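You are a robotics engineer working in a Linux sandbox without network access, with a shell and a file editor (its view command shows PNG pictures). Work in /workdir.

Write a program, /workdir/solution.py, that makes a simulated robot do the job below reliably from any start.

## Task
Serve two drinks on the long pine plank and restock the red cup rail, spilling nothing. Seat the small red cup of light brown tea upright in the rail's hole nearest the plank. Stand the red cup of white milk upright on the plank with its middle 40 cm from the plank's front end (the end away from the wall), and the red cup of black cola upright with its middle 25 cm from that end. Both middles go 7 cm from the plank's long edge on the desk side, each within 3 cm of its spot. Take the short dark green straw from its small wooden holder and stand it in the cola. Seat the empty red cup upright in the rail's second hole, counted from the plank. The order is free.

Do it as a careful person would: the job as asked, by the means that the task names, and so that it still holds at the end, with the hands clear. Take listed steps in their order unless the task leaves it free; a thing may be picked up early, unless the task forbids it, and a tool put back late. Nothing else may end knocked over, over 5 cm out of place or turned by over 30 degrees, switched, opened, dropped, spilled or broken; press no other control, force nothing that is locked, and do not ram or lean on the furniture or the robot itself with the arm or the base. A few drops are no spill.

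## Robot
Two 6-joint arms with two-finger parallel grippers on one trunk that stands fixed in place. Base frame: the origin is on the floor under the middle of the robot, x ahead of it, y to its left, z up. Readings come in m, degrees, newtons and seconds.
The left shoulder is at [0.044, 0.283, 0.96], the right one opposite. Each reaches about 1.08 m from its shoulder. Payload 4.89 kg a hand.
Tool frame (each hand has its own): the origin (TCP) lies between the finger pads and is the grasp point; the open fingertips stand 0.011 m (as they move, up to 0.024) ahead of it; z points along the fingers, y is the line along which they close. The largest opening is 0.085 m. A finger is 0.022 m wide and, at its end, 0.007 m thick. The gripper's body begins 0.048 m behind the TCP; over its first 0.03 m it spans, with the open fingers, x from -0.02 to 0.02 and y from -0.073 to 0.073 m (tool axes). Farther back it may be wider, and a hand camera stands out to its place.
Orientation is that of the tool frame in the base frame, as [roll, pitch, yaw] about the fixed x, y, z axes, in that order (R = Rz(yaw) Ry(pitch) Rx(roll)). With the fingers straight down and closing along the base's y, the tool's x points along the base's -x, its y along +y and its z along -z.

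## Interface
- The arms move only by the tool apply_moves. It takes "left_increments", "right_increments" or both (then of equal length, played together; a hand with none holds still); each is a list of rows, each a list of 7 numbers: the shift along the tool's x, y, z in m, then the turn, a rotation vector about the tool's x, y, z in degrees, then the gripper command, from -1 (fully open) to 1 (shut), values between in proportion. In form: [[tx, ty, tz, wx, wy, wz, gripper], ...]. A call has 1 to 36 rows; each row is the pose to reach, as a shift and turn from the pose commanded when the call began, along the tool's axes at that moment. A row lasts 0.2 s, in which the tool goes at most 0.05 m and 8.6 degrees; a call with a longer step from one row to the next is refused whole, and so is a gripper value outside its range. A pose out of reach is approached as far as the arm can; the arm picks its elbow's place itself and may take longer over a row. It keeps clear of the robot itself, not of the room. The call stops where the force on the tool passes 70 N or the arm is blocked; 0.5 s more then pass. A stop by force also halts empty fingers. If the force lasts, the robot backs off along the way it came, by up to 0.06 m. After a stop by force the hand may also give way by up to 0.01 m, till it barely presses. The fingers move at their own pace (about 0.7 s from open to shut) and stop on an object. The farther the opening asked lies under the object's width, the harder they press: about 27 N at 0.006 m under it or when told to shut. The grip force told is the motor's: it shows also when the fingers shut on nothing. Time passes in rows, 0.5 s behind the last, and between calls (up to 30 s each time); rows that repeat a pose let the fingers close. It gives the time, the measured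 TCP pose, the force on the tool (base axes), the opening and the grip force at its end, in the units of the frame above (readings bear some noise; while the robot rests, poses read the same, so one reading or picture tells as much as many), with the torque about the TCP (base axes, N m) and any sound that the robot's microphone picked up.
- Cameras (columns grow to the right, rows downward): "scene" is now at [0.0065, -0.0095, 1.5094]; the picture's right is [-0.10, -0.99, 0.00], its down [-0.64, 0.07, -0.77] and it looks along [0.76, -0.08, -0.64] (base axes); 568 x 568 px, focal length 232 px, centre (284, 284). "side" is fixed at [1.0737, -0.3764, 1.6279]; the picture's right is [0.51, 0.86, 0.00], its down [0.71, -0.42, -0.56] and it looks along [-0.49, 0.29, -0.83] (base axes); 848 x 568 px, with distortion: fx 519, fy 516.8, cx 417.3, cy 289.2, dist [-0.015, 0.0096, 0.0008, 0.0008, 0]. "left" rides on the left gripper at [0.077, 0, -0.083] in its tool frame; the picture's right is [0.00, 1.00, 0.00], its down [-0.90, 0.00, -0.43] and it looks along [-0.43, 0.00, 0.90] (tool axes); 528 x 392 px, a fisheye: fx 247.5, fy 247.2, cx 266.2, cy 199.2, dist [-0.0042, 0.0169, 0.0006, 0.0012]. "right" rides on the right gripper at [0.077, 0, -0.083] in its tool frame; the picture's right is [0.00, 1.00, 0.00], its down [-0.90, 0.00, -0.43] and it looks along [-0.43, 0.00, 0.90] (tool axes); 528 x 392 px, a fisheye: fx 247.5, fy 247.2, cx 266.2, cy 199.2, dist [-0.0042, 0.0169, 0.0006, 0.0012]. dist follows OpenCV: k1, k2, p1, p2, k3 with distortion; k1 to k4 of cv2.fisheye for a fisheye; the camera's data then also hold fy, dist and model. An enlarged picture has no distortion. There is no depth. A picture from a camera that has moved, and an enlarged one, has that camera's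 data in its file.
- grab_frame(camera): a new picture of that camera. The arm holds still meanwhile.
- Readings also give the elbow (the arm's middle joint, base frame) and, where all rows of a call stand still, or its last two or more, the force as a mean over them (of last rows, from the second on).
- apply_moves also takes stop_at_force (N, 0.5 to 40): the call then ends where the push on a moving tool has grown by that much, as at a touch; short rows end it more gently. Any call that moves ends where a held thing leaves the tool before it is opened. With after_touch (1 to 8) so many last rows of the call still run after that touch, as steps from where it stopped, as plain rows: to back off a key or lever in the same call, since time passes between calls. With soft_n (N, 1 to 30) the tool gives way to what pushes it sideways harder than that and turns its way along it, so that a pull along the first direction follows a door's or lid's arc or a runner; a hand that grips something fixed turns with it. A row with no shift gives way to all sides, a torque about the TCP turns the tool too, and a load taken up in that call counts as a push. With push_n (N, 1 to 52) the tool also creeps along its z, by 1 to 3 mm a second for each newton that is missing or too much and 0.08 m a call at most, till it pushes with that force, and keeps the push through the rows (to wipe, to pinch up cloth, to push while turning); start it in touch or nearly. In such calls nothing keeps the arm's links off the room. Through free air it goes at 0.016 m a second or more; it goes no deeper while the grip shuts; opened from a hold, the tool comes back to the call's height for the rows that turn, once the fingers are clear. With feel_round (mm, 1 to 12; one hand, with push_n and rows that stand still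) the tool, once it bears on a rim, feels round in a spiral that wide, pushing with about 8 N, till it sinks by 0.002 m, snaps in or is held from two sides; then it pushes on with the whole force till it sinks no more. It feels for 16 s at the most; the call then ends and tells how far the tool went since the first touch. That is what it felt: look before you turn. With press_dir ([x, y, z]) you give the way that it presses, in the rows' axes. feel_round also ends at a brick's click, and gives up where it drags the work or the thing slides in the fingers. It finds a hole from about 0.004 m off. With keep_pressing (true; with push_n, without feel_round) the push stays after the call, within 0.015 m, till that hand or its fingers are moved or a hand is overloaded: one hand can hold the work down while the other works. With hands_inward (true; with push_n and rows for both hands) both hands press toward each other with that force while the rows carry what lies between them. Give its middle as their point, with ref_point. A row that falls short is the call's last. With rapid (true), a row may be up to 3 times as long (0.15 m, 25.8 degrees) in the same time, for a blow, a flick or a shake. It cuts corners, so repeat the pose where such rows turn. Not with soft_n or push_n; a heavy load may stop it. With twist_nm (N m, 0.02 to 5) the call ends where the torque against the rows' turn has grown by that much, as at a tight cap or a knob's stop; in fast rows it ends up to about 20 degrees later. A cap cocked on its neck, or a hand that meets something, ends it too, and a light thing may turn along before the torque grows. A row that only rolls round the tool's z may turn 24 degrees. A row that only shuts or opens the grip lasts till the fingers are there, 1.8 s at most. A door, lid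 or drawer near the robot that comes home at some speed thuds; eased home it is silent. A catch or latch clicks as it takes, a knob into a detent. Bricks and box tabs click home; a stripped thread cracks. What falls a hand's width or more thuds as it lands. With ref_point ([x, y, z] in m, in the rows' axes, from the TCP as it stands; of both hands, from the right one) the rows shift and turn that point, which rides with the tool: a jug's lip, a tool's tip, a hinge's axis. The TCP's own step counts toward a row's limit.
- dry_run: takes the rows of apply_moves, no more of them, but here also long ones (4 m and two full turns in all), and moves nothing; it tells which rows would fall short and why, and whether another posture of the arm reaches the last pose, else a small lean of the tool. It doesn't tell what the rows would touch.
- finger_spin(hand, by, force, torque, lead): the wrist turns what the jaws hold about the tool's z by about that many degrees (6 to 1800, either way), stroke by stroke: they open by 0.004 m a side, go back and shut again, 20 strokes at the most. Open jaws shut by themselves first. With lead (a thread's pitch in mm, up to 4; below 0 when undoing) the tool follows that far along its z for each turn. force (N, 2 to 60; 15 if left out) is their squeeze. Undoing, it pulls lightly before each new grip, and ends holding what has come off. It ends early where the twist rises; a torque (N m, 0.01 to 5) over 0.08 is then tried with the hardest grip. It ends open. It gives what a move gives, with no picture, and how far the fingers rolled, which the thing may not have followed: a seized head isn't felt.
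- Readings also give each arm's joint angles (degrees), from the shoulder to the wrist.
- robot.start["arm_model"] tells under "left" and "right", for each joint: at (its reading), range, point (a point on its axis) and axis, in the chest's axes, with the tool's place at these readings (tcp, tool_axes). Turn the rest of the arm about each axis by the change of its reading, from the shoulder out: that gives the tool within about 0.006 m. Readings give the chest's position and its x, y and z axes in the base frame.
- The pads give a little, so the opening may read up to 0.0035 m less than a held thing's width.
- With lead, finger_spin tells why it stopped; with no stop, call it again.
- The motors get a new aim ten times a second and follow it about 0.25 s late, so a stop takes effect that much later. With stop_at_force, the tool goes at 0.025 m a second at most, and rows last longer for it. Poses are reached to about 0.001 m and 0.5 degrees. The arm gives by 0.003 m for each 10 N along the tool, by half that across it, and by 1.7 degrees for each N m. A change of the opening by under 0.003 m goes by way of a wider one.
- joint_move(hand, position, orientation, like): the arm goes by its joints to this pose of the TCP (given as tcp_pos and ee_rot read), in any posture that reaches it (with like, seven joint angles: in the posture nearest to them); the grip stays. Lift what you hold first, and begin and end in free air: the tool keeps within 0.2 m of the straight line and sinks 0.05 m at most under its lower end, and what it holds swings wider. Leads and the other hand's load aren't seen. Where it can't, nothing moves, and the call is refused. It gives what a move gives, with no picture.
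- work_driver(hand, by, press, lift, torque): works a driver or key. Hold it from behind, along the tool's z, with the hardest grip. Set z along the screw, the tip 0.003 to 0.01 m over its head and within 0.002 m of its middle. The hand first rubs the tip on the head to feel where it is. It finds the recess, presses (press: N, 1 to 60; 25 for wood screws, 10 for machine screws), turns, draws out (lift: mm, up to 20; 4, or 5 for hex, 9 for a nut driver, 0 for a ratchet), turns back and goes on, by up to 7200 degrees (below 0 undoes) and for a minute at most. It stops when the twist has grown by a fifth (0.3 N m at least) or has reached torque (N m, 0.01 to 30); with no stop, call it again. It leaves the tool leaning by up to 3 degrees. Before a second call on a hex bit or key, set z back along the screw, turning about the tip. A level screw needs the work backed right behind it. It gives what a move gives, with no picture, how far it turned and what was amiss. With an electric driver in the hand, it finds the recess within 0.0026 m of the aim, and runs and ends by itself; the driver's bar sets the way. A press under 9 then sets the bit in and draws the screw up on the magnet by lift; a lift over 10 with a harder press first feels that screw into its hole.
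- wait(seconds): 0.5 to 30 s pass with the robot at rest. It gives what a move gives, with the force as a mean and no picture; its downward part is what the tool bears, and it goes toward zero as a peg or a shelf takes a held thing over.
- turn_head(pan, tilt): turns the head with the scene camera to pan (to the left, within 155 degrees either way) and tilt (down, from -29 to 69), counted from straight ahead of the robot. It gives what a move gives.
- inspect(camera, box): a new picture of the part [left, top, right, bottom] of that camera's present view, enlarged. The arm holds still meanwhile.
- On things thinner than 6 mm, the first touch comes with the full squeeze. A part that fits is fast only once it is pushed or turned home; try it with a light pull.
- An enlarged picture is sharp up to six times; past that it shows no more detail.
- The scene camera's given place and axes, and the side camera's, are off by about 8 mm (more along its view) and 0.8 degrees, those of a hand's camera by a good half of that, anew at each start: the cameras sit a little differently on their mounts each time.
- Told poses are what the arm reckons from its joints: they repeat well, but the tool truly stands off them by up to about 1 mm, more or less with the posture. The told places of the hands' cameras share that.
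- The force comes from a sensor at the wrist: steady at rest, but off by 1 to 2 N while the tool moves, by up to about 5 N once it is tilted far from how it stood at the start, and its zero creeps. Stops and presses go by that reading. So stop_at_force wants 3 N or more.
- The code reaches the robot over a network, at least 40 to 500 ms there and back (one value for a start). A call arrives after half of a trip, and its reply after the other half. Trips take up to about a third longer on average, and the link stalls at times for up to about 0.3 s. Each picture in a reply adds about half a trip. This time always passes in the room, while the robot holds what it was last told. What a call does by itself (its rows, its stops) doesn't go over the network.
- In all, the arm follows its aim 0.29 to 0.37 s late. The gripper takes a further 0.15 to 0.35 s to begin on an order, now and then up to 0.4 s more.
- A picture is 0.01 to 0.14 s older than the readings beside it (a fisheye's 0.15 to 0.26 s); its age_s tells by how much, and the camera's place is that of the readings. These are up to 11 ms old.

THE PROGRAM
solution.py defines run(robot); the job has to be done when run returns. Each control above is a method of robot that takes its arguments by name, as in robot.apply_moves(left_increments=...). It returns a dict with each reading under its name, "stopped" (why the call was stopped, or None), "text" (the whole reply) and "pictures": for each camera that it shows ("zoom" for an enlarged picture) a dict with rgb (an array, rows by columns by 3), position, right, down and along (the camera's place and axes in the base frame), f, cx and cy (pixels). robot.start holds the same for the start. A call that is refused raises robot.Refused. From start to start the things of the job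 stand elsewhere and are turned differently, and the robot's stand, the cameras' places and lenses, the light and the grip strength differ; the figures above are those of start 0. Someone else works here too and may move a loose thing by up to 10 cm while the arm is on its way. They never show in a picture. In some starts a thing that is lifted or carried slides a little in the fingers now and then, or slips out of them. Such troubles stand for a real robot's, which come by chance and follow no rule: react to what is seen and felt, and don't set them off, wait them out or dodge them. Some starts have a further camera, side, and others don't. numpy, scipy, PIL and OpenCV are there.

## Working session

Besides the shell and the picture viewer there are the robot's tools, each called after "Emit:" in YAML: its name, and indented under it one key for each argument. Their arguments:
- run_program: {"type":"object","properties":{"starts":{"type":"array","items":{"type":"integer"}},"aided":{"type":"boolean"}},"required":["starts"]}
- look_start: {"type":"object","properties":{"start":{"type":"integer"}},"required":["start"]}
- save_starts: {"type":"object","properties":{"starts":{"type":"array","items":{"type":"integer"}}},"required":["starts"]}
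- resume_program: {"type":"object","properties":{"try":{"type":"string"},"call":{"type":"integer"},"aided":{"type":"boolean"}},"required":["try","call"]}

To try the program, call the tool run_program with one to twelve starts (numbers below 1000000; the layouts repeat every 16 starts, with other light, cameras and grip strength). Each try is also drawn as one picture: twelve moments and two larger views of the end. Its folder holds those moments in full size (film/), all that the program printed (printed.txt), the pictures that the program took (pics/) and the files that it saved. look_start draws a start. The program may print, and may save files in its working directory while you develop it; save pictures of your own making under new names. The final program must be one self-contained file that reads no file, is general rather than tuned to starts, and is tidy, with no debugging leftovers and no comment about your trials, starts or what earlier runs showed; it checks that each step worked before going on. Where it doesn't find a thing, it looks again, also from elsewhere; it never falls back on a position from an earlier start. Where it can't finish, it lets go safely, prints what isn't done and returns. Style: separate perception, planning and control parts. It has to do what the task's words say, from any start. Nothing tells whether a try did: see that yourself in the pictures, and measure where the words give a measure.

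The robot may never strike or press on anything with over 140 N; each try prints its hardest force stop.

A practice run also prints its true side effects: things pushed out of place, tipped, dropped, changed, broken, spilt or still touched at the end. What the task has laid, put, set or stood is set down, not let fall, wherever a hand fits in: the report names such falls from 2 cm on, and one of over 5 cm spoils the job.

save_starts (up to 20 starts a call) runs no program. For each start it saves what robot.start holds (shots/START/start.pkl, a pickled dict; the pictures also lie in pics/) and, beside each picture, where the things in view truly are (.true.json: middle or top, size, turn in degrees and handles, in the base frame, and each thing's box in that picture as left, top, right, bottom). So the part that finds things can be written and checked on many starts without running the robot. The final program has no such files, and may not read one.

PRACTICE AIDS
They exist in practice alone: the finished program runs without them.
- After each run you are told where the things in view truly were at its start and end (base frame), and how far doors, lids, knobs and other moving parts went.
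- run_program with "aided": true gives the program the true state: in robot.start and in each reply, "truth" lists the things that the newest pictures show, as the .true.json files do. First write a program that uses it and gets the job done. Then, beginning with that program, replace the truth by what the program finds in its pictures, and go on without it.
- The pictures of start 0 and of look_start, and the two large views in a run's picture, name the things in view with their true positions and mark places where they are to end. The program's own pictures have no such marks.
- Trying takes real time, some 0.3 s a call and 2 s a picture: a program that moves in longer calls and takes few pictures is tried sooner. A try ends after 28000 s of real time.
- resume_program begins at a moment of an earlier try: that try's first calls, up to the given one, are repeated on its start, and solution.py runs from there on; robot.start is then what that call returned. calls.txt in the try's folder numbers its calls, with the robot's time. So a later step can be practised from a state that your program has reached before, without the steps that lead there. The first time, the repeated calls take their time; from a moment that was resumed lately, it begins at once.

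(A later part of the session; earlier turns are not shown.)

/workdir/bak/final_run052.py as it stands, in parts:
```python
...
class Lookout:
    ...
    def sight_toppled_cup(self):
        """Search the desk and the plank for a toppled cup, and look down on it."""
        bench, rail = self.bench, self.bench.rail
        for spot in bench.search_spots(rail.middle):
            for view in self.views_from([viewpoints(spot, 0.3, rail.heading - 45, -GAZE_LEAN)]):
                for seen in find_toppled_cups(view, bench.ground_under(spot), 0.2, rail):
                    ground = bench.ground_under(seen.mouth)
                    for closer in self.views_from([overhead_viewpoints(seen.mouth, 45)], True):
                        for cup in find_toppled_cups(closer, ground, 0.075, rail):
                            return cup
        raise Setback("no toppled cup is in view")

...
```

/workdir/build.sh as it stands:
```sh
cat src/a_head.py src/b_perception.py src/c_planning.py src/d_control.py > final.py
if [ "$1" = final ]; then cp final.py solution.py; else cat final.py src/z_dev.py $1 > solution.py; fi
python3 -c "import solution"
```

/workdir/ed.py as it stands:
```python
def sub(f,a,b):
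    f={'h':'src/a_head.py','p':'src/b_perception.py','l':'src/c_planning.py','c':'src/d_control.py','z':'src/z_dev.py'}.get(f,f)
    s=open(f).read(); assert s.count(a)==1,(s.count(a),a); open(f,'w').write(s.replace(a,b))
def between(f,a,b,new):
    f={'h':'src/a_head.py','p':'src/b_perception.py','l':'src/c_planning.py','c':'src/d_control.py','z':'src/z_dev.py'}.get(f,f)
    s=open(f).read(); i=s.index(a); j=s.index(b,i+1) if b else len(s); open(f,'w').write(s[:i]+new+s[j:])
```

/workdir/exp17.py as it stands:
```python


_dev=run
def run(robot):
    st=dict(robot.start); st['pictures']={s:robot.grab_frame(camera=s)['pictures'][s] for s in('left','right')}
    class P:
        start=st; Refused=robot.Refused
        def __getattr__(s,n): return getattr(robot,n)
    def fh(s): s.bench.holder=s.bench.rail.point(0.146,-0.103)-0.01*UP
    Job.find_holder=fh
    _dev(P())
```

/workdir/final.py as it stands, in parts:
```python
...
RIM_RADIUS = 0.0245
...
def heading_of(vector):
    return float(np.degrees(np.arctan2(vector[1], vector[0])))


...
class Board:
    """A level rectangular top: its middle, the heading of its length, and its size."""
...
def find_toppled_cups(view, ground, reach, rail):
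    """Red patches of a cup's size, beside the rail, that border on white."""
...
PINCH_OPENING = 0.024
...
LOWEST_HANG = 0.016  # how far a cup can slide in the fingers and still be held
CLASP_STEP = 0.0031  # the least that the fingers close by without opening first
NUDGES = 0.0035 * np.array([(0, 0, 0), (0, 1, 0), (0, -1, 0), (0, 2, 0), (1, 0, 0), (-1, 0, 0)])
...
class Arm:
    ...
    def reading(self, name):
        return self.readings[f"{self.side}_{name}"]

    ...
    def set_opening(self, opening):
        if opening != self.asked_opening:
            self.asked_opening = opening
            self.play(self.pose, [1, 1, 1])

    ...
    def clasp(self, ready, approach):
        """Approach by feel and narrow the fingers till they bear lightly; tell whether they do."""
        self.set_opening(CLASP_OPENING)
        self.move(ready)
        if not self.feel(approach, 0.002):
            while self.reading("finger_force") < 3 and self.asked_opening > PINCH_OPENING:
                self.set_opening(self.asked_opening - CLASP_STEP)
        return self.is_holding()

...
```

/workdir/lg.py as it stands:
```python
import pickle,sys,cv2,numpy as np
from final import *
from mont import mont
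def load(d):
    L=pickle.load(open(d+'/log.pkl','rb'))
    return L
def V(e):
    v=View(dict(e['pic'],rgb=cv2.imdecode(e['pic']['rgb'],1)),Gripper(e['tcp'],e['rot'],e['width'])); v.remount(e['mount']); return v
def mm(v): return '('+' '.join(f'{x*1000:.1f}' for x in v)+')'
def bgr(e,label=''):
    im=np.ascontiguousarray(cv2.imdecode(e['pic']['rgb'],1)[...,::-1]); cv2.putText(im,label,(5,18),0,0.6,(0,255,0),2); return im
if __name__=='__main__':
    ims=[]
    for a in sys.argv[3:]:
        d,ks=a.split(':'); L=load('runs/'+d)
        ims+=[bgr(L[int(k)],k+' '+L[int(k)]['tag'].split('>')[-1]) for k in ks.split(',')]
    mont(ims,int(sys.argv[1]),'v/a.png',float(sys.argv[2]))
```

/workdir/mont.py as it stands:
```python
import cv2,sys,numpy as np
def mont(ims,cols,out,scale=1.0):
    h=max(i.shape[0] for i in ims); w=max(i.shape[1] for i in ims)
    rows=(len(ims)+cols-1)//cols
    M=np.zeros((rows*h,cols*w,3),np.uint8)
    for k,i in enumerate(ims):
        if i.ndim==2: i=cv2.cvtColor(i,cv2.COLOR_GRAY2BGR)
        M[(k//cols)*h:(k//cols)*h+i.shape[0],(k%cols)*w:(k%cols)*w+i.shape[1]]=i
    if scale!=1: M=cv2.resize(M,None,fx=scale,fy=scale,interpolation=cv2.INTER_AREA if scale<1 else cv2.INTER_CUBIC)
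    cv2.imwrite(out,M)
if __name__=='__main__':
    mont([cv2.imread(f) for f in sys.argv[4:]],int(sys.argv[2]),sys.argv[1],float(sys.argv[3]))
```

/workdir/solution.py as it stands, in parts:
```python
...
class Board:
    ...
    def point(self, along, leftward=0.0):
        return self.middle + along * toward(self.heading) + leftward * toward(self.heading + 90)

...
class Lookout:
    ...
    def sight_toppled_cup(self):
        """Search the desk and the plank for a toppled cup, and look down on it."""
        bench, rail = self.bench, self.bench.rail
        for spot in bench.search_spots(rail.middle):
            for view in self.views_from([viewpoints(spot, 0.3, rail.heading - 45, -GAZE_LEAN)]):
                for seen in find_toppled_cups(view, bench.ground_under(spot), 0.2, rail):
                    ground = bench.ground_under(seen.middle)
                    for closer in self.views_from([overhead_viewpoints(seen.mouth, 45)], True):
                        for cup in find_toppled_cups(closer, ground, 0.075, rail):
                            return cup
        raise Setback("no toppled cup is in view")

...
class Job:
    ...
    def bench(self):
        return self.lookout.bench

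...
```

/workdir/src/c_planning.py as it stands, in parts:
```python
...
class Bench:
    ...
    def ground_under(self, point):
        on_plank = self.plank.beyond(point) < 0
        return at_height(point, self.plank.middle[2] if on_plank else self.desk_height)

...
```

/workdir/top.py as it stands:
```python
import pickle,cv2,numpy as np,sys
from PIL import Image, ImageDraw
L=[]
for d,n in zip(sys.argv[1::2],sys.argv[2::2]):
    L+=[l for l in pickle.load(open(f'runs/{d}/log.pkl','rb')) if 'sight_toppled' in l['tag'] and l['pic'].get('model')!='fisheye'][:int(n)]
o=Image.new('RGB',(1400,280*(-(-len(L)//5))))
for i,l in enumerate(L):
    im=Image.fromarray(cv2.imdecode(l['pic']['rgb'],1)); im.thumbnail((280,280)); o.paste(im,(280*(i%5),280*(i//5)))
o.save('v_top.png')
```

```bash
cd /workdir && grep -l "set_down.* L(" runs/*/trace.txt; for r in $(grep -l "set_down.* L(" runs/*/trace.txt | head -1); do d=$(dirname $r); sed -n '/^def _run/,$p' $d/solution.py | tail -40; cat $d/printed.txt | cut -c1-140; done; cat exp17.py > exp18.py; cat >> exp18.py <<'E'
_fr=find_rail
def find_rail(*a):
    r=_fr(*a)
    if r and r.width>0.11 and a[2]<0.5: r=replace(r,middle=r.point(0,(r.width-0.088)/2),width=0.088)
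    return r
E
sh build.sh exp18.py
```

```text
runs/039_start4/trace.txt
runs/039_start6/trace.txt
runs/039_start8/trace.txt
runs/049_start12/trace.txt
runs/049_start3/trace.txt
runs/049_start5/trace.txt
runs/049_start8/trace.txt
def _run(robot):
    job=Job(robot); arm=job.arm
    job.helper.rest(); job.lookout.survey(); bench=job.bench
    job.straw_last_seen = bench.rail.point(bench.rail.length / 2, -0.1); job.find_holder()
    rng=np.random.default_rng(int(abs(arm.mount[0])*1e8))
    for n in ('tea','milk','cola'): job.attempt(job.serve,n) or job.attempt(job.serve,n)
    def truth(name):
        T=robot.grab_frame(camera='right')['truth']; T=T['things'] if isinstance(T,dict) else T
        return [(t['centre'],t['tilt']) for t in T if t['name'].endswith(name) and t['centre'][2]<0.79]
    o=job.lookout.sight_toppled_cup
    def spy():
        c=o(); print('seen',np.round(c.mouth-0.0235*c.way,3),round(heading_of(c.way)),truth('cup'))
        return c
    job.lookout.sight_toppled_cup=spy
    for k in range(2):
        if not (job.attempt(job.take_cup,'empty') or job.attempt(job.take_cup,'empty')): break
        h=rng.uniform(30,38); q=ARM_ROOT+0.84*toward(h)
        arm.move(arm.go_over((Pose(at_height(q,0.86),h+rng.uniform(-40,40),55) for _ in range(9)),0.95))
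        arm.set_opening(0.03); arm.play(arm.pose,[1]*10); job.let_go(arm)
        for n in range(4):
            if job.attempt(job.serve,'empty'): print('CUP RECOVERED',k,'try',n); break
        else: print('CUP FAILED',k); break
    try:
        job.take_straw(job.lookout.sight_straw(job.straw_last_seen))
        h=rng.uniform(32,40); q=ARM_ROOT+0.95*toward(h)
        arm.move(arm.go_over([Pose(at_height(q,0.86),h,40)],0.97)); arm.set_opening(0.03); arm.play(arm.pose,[1]*10); job.let_go(arm)
    except Setback as e: print('drop',e); return
    for n in range(4):
        if job.attempt(job.serve,'straw'): print('STRAW RECOVERED try',n); break
    job.withdraw()
Setback: the empty cup is not standing anywhere in view.
seen [0.801 0.041 0.769] -53 [([0.803, 0.041, 0.77], 79)]
CUP RECOVERED 0 try 1
Setback: the empty cup is not standing anywhere in view.
seen [0.843 0.002 0.769] -28 [([0.843, 0.004, 0.77], 80)]
Setback: no clear pose is in reach.
Setback: the empty cup is not standing anywhere in view.
seen [0.843 0.003 0.769] -25 [([0.843, 0.004, 0.77], 80)]
Setback: no clear pose is in reach.
Setback: the empty cup is not standing anywhere in view.
seen [0.843 0.002 0.769] -27 [([0.843, 0.004, 0.77], 80)]
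Setback: no clear pose is in reach.
Setback: the empty cup is not standing anywhere in view.
CUP FAILED 1
Setback: no clear pose is in reach.
STRAW RECOVERED try 1
```

Emit:
resume_program:
  try: "053_start11"
  call: 679

```text
start 11: the program ran to its end; ended at 1317 s after 253 calls; force stops 0; side effects: cup broken; picture: runs/064_start11/film.png
truly, at the start (base frame, m): blue-marked cup middle [0.552, -0.151, 0.832], turned 0.0 degrees; fourth cup rail hole top [0.467, -0.065, 0.775], turned -90.0 degrees; cup middle [0.469, 0.028, 0.799], turned 10.0 degrees; serving plank top [0.7, -0.18, 0.808], turned -90.0 degrees; cup middle [0.463, 0.116, 0.799], turned -40.0 degrees; short stirring straw middle [0.571, 0.225, 0.791], turned -50.0 degrees; cup middle [0.626, 0.055, 0.774], turned 26.0 degrees; third cup rail hole top [0.469, 0.028, 0.775], turned -90.0 degrees; straw holder middle [0.568, 0.229, 0.764], turned -50.0 degrees; usb connector middle [0.788, 0.253, 0.755], turned -74.0 degrees; barrel connector middle [0.792, 0.298, 0.755], turned -115.0 degrees
truly, at the end (base frame, m): blue-marked cup middle [0.467, -0.066, 0.799], turned 0.0 degrees; fourth cup rail hole top [0.467, -0.065, 0.775], turned -90.0 degrees; cup middle [0.802, -0.181, 0.832], turned 11.0 degrees; serving plank top [0.7, -0.18, 0.808], turned -90.0 degrees; cup middle [0.652, -0.181, 0.832], turned -39.0 degrees; short stirring straw middle [0.652, -0.18, 0.847], turned -39.0 degrees; cup middle [0.469, 0.029, 0.799], turned -158.0 degrees; third cup rail hole top [0.469, 0.028, 0.775], turned -90.0 degrees
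truly, parts that move: tripod head knob turns from 0 (shut) to 270 (open) degrees: 0 at the start, 0 to 0 on the way, 0 at the end; tripod head plate turns from 0 (shut) to 180 (open) degrees: 0 at the start, 0 to 0 on the way, 0 at the end
Setback: the milk cup already stands on the spot.
#61 1061s fetch>seize>clasp>set_opening (553.8 -54.6 779.0) w42.0 f0.1 F[1.5, 0.1, 0.1] J[26, 41, 0, 86, 109, 96, -18] STOP stopped in row 3 (right ha
#64 1067s right_cup>free_cup>fetch>move (554.9 -54.8 839.4) w35.5 f0.0 F[1.4, 0.0, -0.1] J[26, 36, 0, 84, 102, 96, -18] STOP stopped in row 6 (right h
Setback: a move was stopped: stopped in row 6 (right hand): the held thing left the tool; the commanded pose is now the measured one.
Setback: the empty cup is not standing anywhere in view.
Setback: the empty cup is not seen under the hand.
Setback: the empty cup is not seen under the hand.
All done.
```

```bash
cd /workdir && grep -E "clasp|fetch>|pinch>|set_down|Setback|crack|EXTRA" runs/064_start11/trace.txt | sed 's/ J\[[^]]*\]//; s/fetch>//; s/free_cup>//; s/take_toppled_cup>//' | cut -c1-170 | head -48; grep -h "crack" runs/*/trace.txt runs/*/printed.txt | head -5 | cut -c1-200
```

```text
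Setback: the milk cup already stands on the spot.
#52 1042s seize>move (553.8 -54.2 925.0) w85.2 f0.1 F[0.5, 0.0, 1.3]  
#53 1044s seize>clasp>set_opening (553.9 -54.2 925.0) w60.0 f0.1 F[0.7, 0.2, 1.2]  
#54 1047s seize>clasp>move (554.2 -54.3 819.2) w60.0 f0.1 F[-0.3, -0.3, 0.0]  
#55 1052s seize>clasp>feel (554.1 -54.1 779.2) w60.0 f0.0 F[0.3, 0.0, 0.3]  
#56 1053s seize>clasp>set_opening (554.2 -54.1 779.1) w57.1 f0.1 F[0.1, 0.2, 0.1]  
#57 1055s seize>clasp>set_opening (554.2 -54.1 779.1) w54.0 f0.1 F[0.3, 0.3, 0.4]  
#58 1057s seize>clasp>set_opening (554.2 -54.1 779.2) w51.2 f0.1 F[0.2, 0.1, 0.4]  
#59 1058s seize>clasp>set_opening (554.2 -54.1 779.2) w48.0 f0.0 F[0.2, 0.2, 0.4]  
#60 1059s seize>clasp>set_opening (554.3 -54.1 779.2) w45.1 f0.4 F[0.5, -0.3, 0.6]  
#61 1061s seize>clasp>set_opening (553.8 -54.6 779.0) w42.0 f0.1 F[1.5, 0.1, 0.1] STOP stopped in row 3 (right hand): the held thing left the tool; the comma EXTRA [('hea
#62 1063s seize>clasp>set_opening (554.5 -55.1 779.5) w38.4 f1.2 F[2.4, -0.3, 0.4]  
#63 1065s seize>clasp>set_opening (554.8 -55.1 779.8) w36.7 f3.0 F[2.8, -0.6, 0.6]  
#64 1067s right_cup>move (554.9 -54.8 839.4) w35.5 f0.0 F[1.4, 0.0, -0.1] STOP stopped in row 6 (right hand): the held thing left the tool; the comma 
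#65 1070s let_go>move (553.1 -54.6 925.8) w35.5 f0.0 F[0.0, -0.4, 0.4]  
#66 1071s let_go>move (554.9 -54.6 925.9) w35.5 f0.1 F[-0.4, 0.5, 0.3]  
Setback: a move was stopped: stopped in row 6 (right hand): the held thing left the tool; the commanded pose is now the measured one.
Setback: the empty cup is not standing anywhere in view.
#138 1137s seize>pinch>set_opening (546.0 -53.8 965.6) w24.0 f0.0 F[0.6, 0.4, -0.6]  
#139 1140s seize>pinch>move (546.1 -53.6 786.6) w24.0 f0.2 F[0.6, 0.6, -0.3]  
#140 1143s seize>pinch>feel (560.9 -41.3 786.7) w24.0 f0.1 F[0.7, 0.2, -0.8]  
#141 1145s seize>pinch>set_opening (560.9 -41.3 786.7) w8.4 f40.5 F[0.7, 0.2, -0.3]  
#147 1160s serve_cup>right_cup>set_down>move (498.3 -191.5 881.2) w8.4 f40.6 F[1.1, 0.1, -1.4]  
#148 1163s serve_cup>right_cup>set_down>feel (498.4 -191.5 868.3) w8.4 f40.9 F[1.1, 1.0, -1.1] STOP stopped in row 13 (right hand): the force on the tool changed by as mu
#149 1164s right_cup>set_down>loosen>set_opening (498.4 -191.5 868.3) w24.0 f0.0 F[0.9, 1.0, -2.0]  
#150 1166s serve_cup>right_cup>set_down>move (494.9 -227.1 886.4) w24.0 f0.0 F[1.6, 1.2, -2.7]  
Setback: the empty cup is not seen under the hand.
Setback: the empty cup is not seen under the hand.
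#127 186s serve_cup>take_cup>set_opening (511.9 116.8 819.9) w43.5 f0.1 F[-0.1, 0.2, 0.1] STOP stopped in row 3 (right hand): the held thing left the tool; the comma EXTRA [('heard', 'crack')]
#98 138s serve_cup>take_cup>set_opening (468.4 28.2 820.6) w43.6 f0.0 F[-0.3, 0.6, 0.1] STOP stopped in row 3 (right hand): the held thing left the tool; the comma EXTRA [('heard', 'crack')]
#311 312s serve_cup>take_cup>set_opening (462.3 116.6 821.3) w44.0 f2.1 F[-0.1, 0.1, 1.8] STOP stopped in row 3 (right hand): the held thing left the tool; the comma EXTRA [('heard', 'crack')]
#146 204s _run>right_cup>rep>set_opening (778.6 -13.2 779.4) w31.4 f0.2 F[-0.1, 1.1, 0.2] STOP stopped in row 3 (right hand): the held thing left the tool; the comma EXTRA [('heard', 'crack')]
closings 32.6/7 32.6/8 33.3/5 32.6/7 33.3/5 31.4/0crack
```

```bash
cd /workdir && grep -E "^#61 " runs/064_start11/trace.txt | cut -c100-260; python3 - <<'E'
from lg import *
L=[l for l in load('runs/064_start11') if 'sight_toppled' in l['tag']]
rail=Board(np.array([0.4755,0.082,0.787]),90,0.3815,0.088)
for l in L[:4]:
    v=V(l)
    if v.fisheye is None:
        for c in find_toppled_cups(v,np.array([0.547,-0.068,0.749]),0.075,rail): print(mm(c.middle),mm(c.mouth),heading_of(c.way))
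from ed import *
sub('c','''            while self.reading("finger_force") < 3 and self.asked_opening > PINCH_OPENING:
                self.set_opening(self.asked_opening - CLASP_STEP)
''','''            for opening in np.arange(2 * RIM_RADIUS + 0.003, PINCH_OPENING, -0.001):
                self.set_opening(opening)
                if self.reading("finger_force") > CLASP_FORCE:
                    break
''')
sub('c','CLASP_STEP = 0.0031  # the least that the fingers close by without opening first','CLASP_FORCE = 2.0    # newtons; a thin cup cracks when squeezed across much harder')
E
sh build.sh exp18.py
```

```text
, 86, 109, 96, -18] STOP stopped in row 3 (right hand): the held thing left the tool; the comma EXTRA [('heard', 'crack')]
(546.3 -66.3 767.8) (534.9 -85.8 772.2) -120.32976815081248
(567.4 -13.4 767.8) (547.3 -23.6 772.2) -153.10693120413745
```

Emit:
resume_program:
  try: "053_start11"
  call: 679

```text
start 11: the program ran to its end; ended at 1893 s after 707 calls; force stops 0; side effects: cup broken; picture: runs/065_start11/film.png
truly, at the start (base frame, m): blue-marked cup middle [0.552, -0.151, 0.832], turned 0.0 degrees; fourth cup rail hole top [0.467, -0.065, 0.775], turned -90.0 degrees; cup middle [0.469, 0.028, 0.799], turned 10.0 degrees; serving plank top [0.7, -0.18, 0.808], turned -90.0 degrees; cup middle [0.463, 0.116, 0.799], turned -40.0 degrees; short stirring straw middle [0.571, 0.225, 0.791], turned -50.0 degrees; cup middle [0.626, 0.055, 0.774], turned 26.0 degrees; third cup rail hole top [0.469, 0.028, 0.775], turned -90.0 degrees; straw holder middle [0.568, 0.229, 0.764], turned -50.0 degrees; usb connector middle [0.788, 0.253, 0.755], turned -74.0 degrees; barrel connector middle [0.792, 0.298, 0.755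], turned -115.0 degrees
truly, at the end (base frame, m): blue-marked cup middle [0.467, -0.066, 0.799], turned 0.0 degrees; fourth cup rail hole top [0.467, -0.065, 0.775], turned -90.0 degrees; cup middle [0.802, -0.181, 0.832], turned 11.0 degrees; serving plank top [0.7, -0.18, 0.808], turned -90.0 degrees; cup middle [0.652, -0.181, 0.832], turned -39.0 degrees; short stirring straw middle [0.652, -0.18, 0.847], turned -39.0 degrees; cup middle [0.569, -0.085, 0.77], turned -152.0 degrees; third cup rail hole top [0.469, 0.028, 0.775], turned -90.0 degrees
truly, parts that move: tripod head knob turns from 0 (shut) to 270 (open) degrees: 0 at the start, 0 to 0 on the way, 0 at the end; tripod head plate turns from 0 (shut) to 180 (open) degrees: 0 at the start, 0 to 0 on the way, 0 at the end
Setback: the milk cup already stands on the spot.
Setback: the load has left the hand.
Setback: the empty cup is not standing anywhere in view.
#162 1199s fetch>seize>clasp>set_opening (570.5 -67.9 780.0) w37.9 f1.1 F[0.1, 0.6, 0.4] J[26, 40, 0, 88, 113, 102, 143] STOP stopped in row 3 (right 
#163 1202s fetch>seize>clasp>set_opening (570.4 -67.9 779.7) w36.0 f0.1 F[0.0, 0.3, 0.4] J[27, 40, 0, 88, 113, 102, 143] STOP stopped in row 3 (right 
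#167 1210s fetch>seize>clasp>set_opening (570.4 -67.8 780.1) w32.4 f0.1 F[0.3, 0.5, 0.6] J[27, 40, 0, 88, 113, 102, 143] STOP stopped in row 3 (right 
#168 1212s fetch>seize>clasp>set_opening (570.4 -67.8 780.3) w31.9 f1.6 F[0.0, 0.5, 0.7] J[27, 40, 0, 88, 113, 102, 143] STOP stopped in row 3 (right 
#169 1214s fetch>seize>clasp>set_opening (570.4 -67.8 780.3) w30.0 f0.0 F[0.1, 1.0, 0.3] J[27, 40, 0, 88, 113, 102, 143] STOP stopped in row 3 (right 
#172 1220s fetch>seize>clasp>set_opening (570.1 -67.7 780.1) w34.0 f2.2 F[-0.3, 0.6, 0.6] J[27, 40, 0, 88, 113, 102, 143] STOP stopped in row 3 (right
Setback: the load has left the hand.
Setback: the empty cup is not standing anywhere in view.
#270 1355s fetch>seize>clasp>set_opening (571.5 -67.6 780.7) w24.4 f0.0 F[-0.5, 0.4, 0.3] J[27, 40, 0, 88, 114, 102, 140] STOP stopped in row 3 (right
Setback: the fingers closed on nothing.
Setback: the empty cup is not standing anywhere in view.
Setback: the fingers closed on nothing.
Setback: the empty cup is not standing anywhere in view.
Setback: the fingers closed on nothing.
Setback: the empty cup is not standing anywhere in view.
Setback: the fingers closed on nothing.
Setback: the empty cup is not standing anywhere in view.
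Setback: the fingers closed on nothing.
Setback: the empty cup is not standing anywhere in view.
Not done: empty.
```

```bash
cd /workdir && grep -E "clasp|fetch>|Setback: the l" runs/065_start11/trace.txt | sed 's/ J\[[^]]*\]//; s/fetch>//; s/free_cup>//; s/seize>clasp>//; s/stopped in row.*EXTRA//; s/stopped in row.*//' | cut -c1-120 | head -52; python3 top.py 065_start11 5
```

```text
#52 1044s seize>move>move (565.3 -51.4 944.9) w85.2 f0.1 F[0.0, 0.8, -0.2]  
#53 1049s seize>move (554.2 -55.1 925.4) w85.2 f0.0 F[0.4, 0.6, -0.3]  
#54 1051s set_opening (554.2 -55.1 925.4) w60.0 f0.1 F[0.2, 0.4, -0.3]  
#55 1054s move (554.0 -54.9 819.6) w60.0 f0.1 F[-0.3, -0.1, 0.8]  
#56 1058s feel (554.6 -54.6 779.6) w60.0 f0.0 F[-0.2, -0.2, 0.2]  
#57 1060s set_opening (554.7 -54.6 779.6) w52.0 f0.0 F[-0.3, -0.3, 0.4]  
#58 1062s set_opening (554.7 -54.6 779.6) w51.2 f0.0 F[-0.2, -0.4, 0.4]  
#59 1064s set_opening (554.3 -54.4 779.8) w50.4 f0.1 F[-0.3, 0.1, 0.2]  
#60 1066s set_opening (554.3 -54.4 779.9) w49.6 f0.2 F[-0.2, -0.3, 0.5]  
#61 1068s set_opening (554.3 -54.4 779.8) w48.4 f0.1 F[-0.1, -0.5, 0.4]  
#62 1070s set_opening (554.3 -54.4 779.9) w47.5 f0.0 F[-0.4, -0.5, 0.6]  
#63 1072s set_opening (554.4 -54.4 779.9) w46.4 f0.9 F[0.1, -0.6, 0.7]  
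#64 1073s set_opening (554.6 -54.3 779.9) w44.9 f0.7 F[0.5, -0.5, 0.9]  
#65 1075s set_opening (554.6 -54.4 779.9) w44.9 f0.7 F[0.4, -0.1, 0.8]  
#66 1077s set_opening (554.6 -54.6 780.1) w43.9 f2.5 F[2.0, -0.1, 0.4]  
#67 1080s right_cup>move (554.2 -54.7 924.9) w43.2 f0.0 F[0.2, 0.2, -0.3]  
#69 1083s right_cup>move (615.6 66.7 925.0) w43.2 f0.1 F[0.2, 0.3, 0.4]  
#70 1085s set_down>move (616.2 67.2 806.1) w43.2 f0.0 F[-0.1, 0.9, 0.3]  
#71 1088s let_go>move (615.8 67.0 925.0) w43.2 f0.1 F[0.4, 0.3, 0.1]  
Setback: the load has left the hand.
#143 1162s seize>move (569.5 -67.7 925.1) w75.1 f0.1 F[-0.1, 0.5, 0.4]  
#144 1164s set_opening (569.5 -67.6 925.1) w60.0 f0.1 F[-0.2, 0.5, 0.4]  
#145 1166s move (569.6 -68.0 819.9) w60.0 f0.1 F[0.3, 0.8, 0.3]  
#146 1171s feel (570.5 -68.0 779.9) w60.0 f0.1 F[-0.3, -0.1, 0.6]  
#147 1173s set_opening (570.5 -67.9 779.9) w52.0 f0.0 F[-0.2, 0.3, 0.4]  
#148 1175s set_opening (570.5 -67.9 780.0) w51.2 f0.1 F[0.1, 0.3, 0.3]  
#149 1177s set_opening (570.5 -67.9 779.9) w50.4 f0.1 F[-0.1, 0.3, 0.4]  
#150 1179s set_opening (570.5 -67.9 780.0) w49.2 f0.1 F[-0.3, 0.6, 0.5]  
#151 1180s set_opening (570.5 -68.0 780.0) w47.5 f0.0 F[-0.4, 0.4, 0.4]  
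#152 1182s set_opening (570.5 -68.0 779.9) w47.5 f0.1 F[-0.4, 0.5, 0.5]  
#153 1184s set_opening (570.5 -68.0 779.9) w46.0 f0.0 F[-0.3, 0.5, 0.3]  
#154 1185s set_opening (570.5 -67.9 780.0) w46.0 f0.1 F[-0.3, 0.5, 0.4]  
#155 1187s set_opening (570.5 -67.9 780.0) w43.9 f0.0 F[-0.2, 0.6, 0.4]  
#156 1188s set_opening (570.5 -67.9 779.9) w43.9 f0.1 F[-0.3, 0.6, 0.4]  
#157 1190s set_opening (570.5 -68.0 780.0) w42.4 f0.1 F[-0.1, 0.3, 0.5]  
#158 1192s set_opening (570.5 -67.9 780.0) w41.5 f0.1 F[0.0, 0.4, 0.5]  
#159 1194s set_opening (570.5 -67.9 779.9) w40.4 f0.1 F[0.1, 0.3, 0.3]  
#160 1196s set_opening (570.5 -68.0 779.9) w39.6 f0.1 F[-0.1, 0.4, 0.5]  
#161 1198s set_opening (570.5 -68.0 779.9) w38.4 f0.2 F[0.1, 0.3, 0.4]  
#162 1199s set_opening (570.5 -67.9 780.0) w37.9 f1.1 F[0.1, 0.6, 0.4] STOP 
#163 1202s set_opening (570.4 -67.9 779.7) w36.0 f0.1 F[0.0, 0.3, 0.4] STOP  [('heard', 'crack')]
#164 1204s set_opening (570.4 -67.9 779.8) w35.2 f0.1 F[0.0, 0.5, 0.1]  
#165 1206s set_opening (570.4 -67.9 779.8) w34.3 f0.1 F[0.3, 0.5, 0.0]  
#166 1208s set_opening (570.4 -67.9 779.8) w33.1 f0.4 F[0.1, 0.6, 0.2]  
#167 1210s set_opening (570.4 -67.8 780.1) w32.4 f0.1 F[0.3, 0.5, 0.6] STOP 
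#168 1212s set_opening (570.4 -67.8 780.3) w31.9 f1.6 F[0.0, 0.5, 0.7] STOP 
#169 1214s set_opening (570.4 -67.8 780.3) w30.0 f0.0 F[0.1, 1.0, 0.3] STOP 
#170 1216s set_opening (570.4 -67.8 780.4) w29.3 f0.1 F[0.4, 0.9, 0.3]  
#171 1218s set_opening (570.4 -67.7 780.4) w28.3 f0.9 F[0.4, 0.9, 0.6]  
#172 1220s set_opening (570.1 -67.7 780.1) w34.0 f2.2 F[-0.3, 0.6, 0.6] STOP 
#173 1223s right_cup>move (569.9 -67.5 925.1) w27.1 f0.0 F[-0.1, 0.7, -0.1]  
#175 1226s right_cup>move (615.9 66.6 925.7) w27.1 f0.1 F[0.8, 0.6, 0.6]  
```

View /workdir/v_top.png

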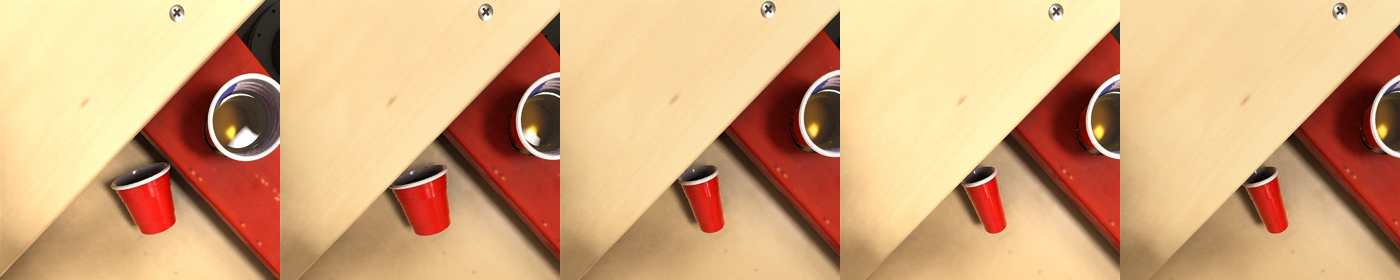

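```bash
cd /workdir && rm -rf bak/src_clasp && cp -r src bak/src_clasp && cp bak/src_run052/*.py src/ && python3 - <<'E'
from ed import *
sub('c','ground = bench.ground_under(seen.mouth)','ground = bench.ground_under(seen.middle)')
s=open('src/c_planning.py').read()
open('src/c_planning.py','w').write(s.rstrip('\n')+'\n\n\n')
E
sh build.sh final; diff bak/final_run052.py solution.py; awk 'length>100' solution.py; grep -nE "open\(|pickle|truth|import os" solution.py; cp solution.py bak/final_candidate.py
```

```text
879a880,881
> 
> 
1146c1148
<                     ground = bench.ground_under(seen.mouth)
---
>                     ground = bench.ground_under(seen.middle)
```

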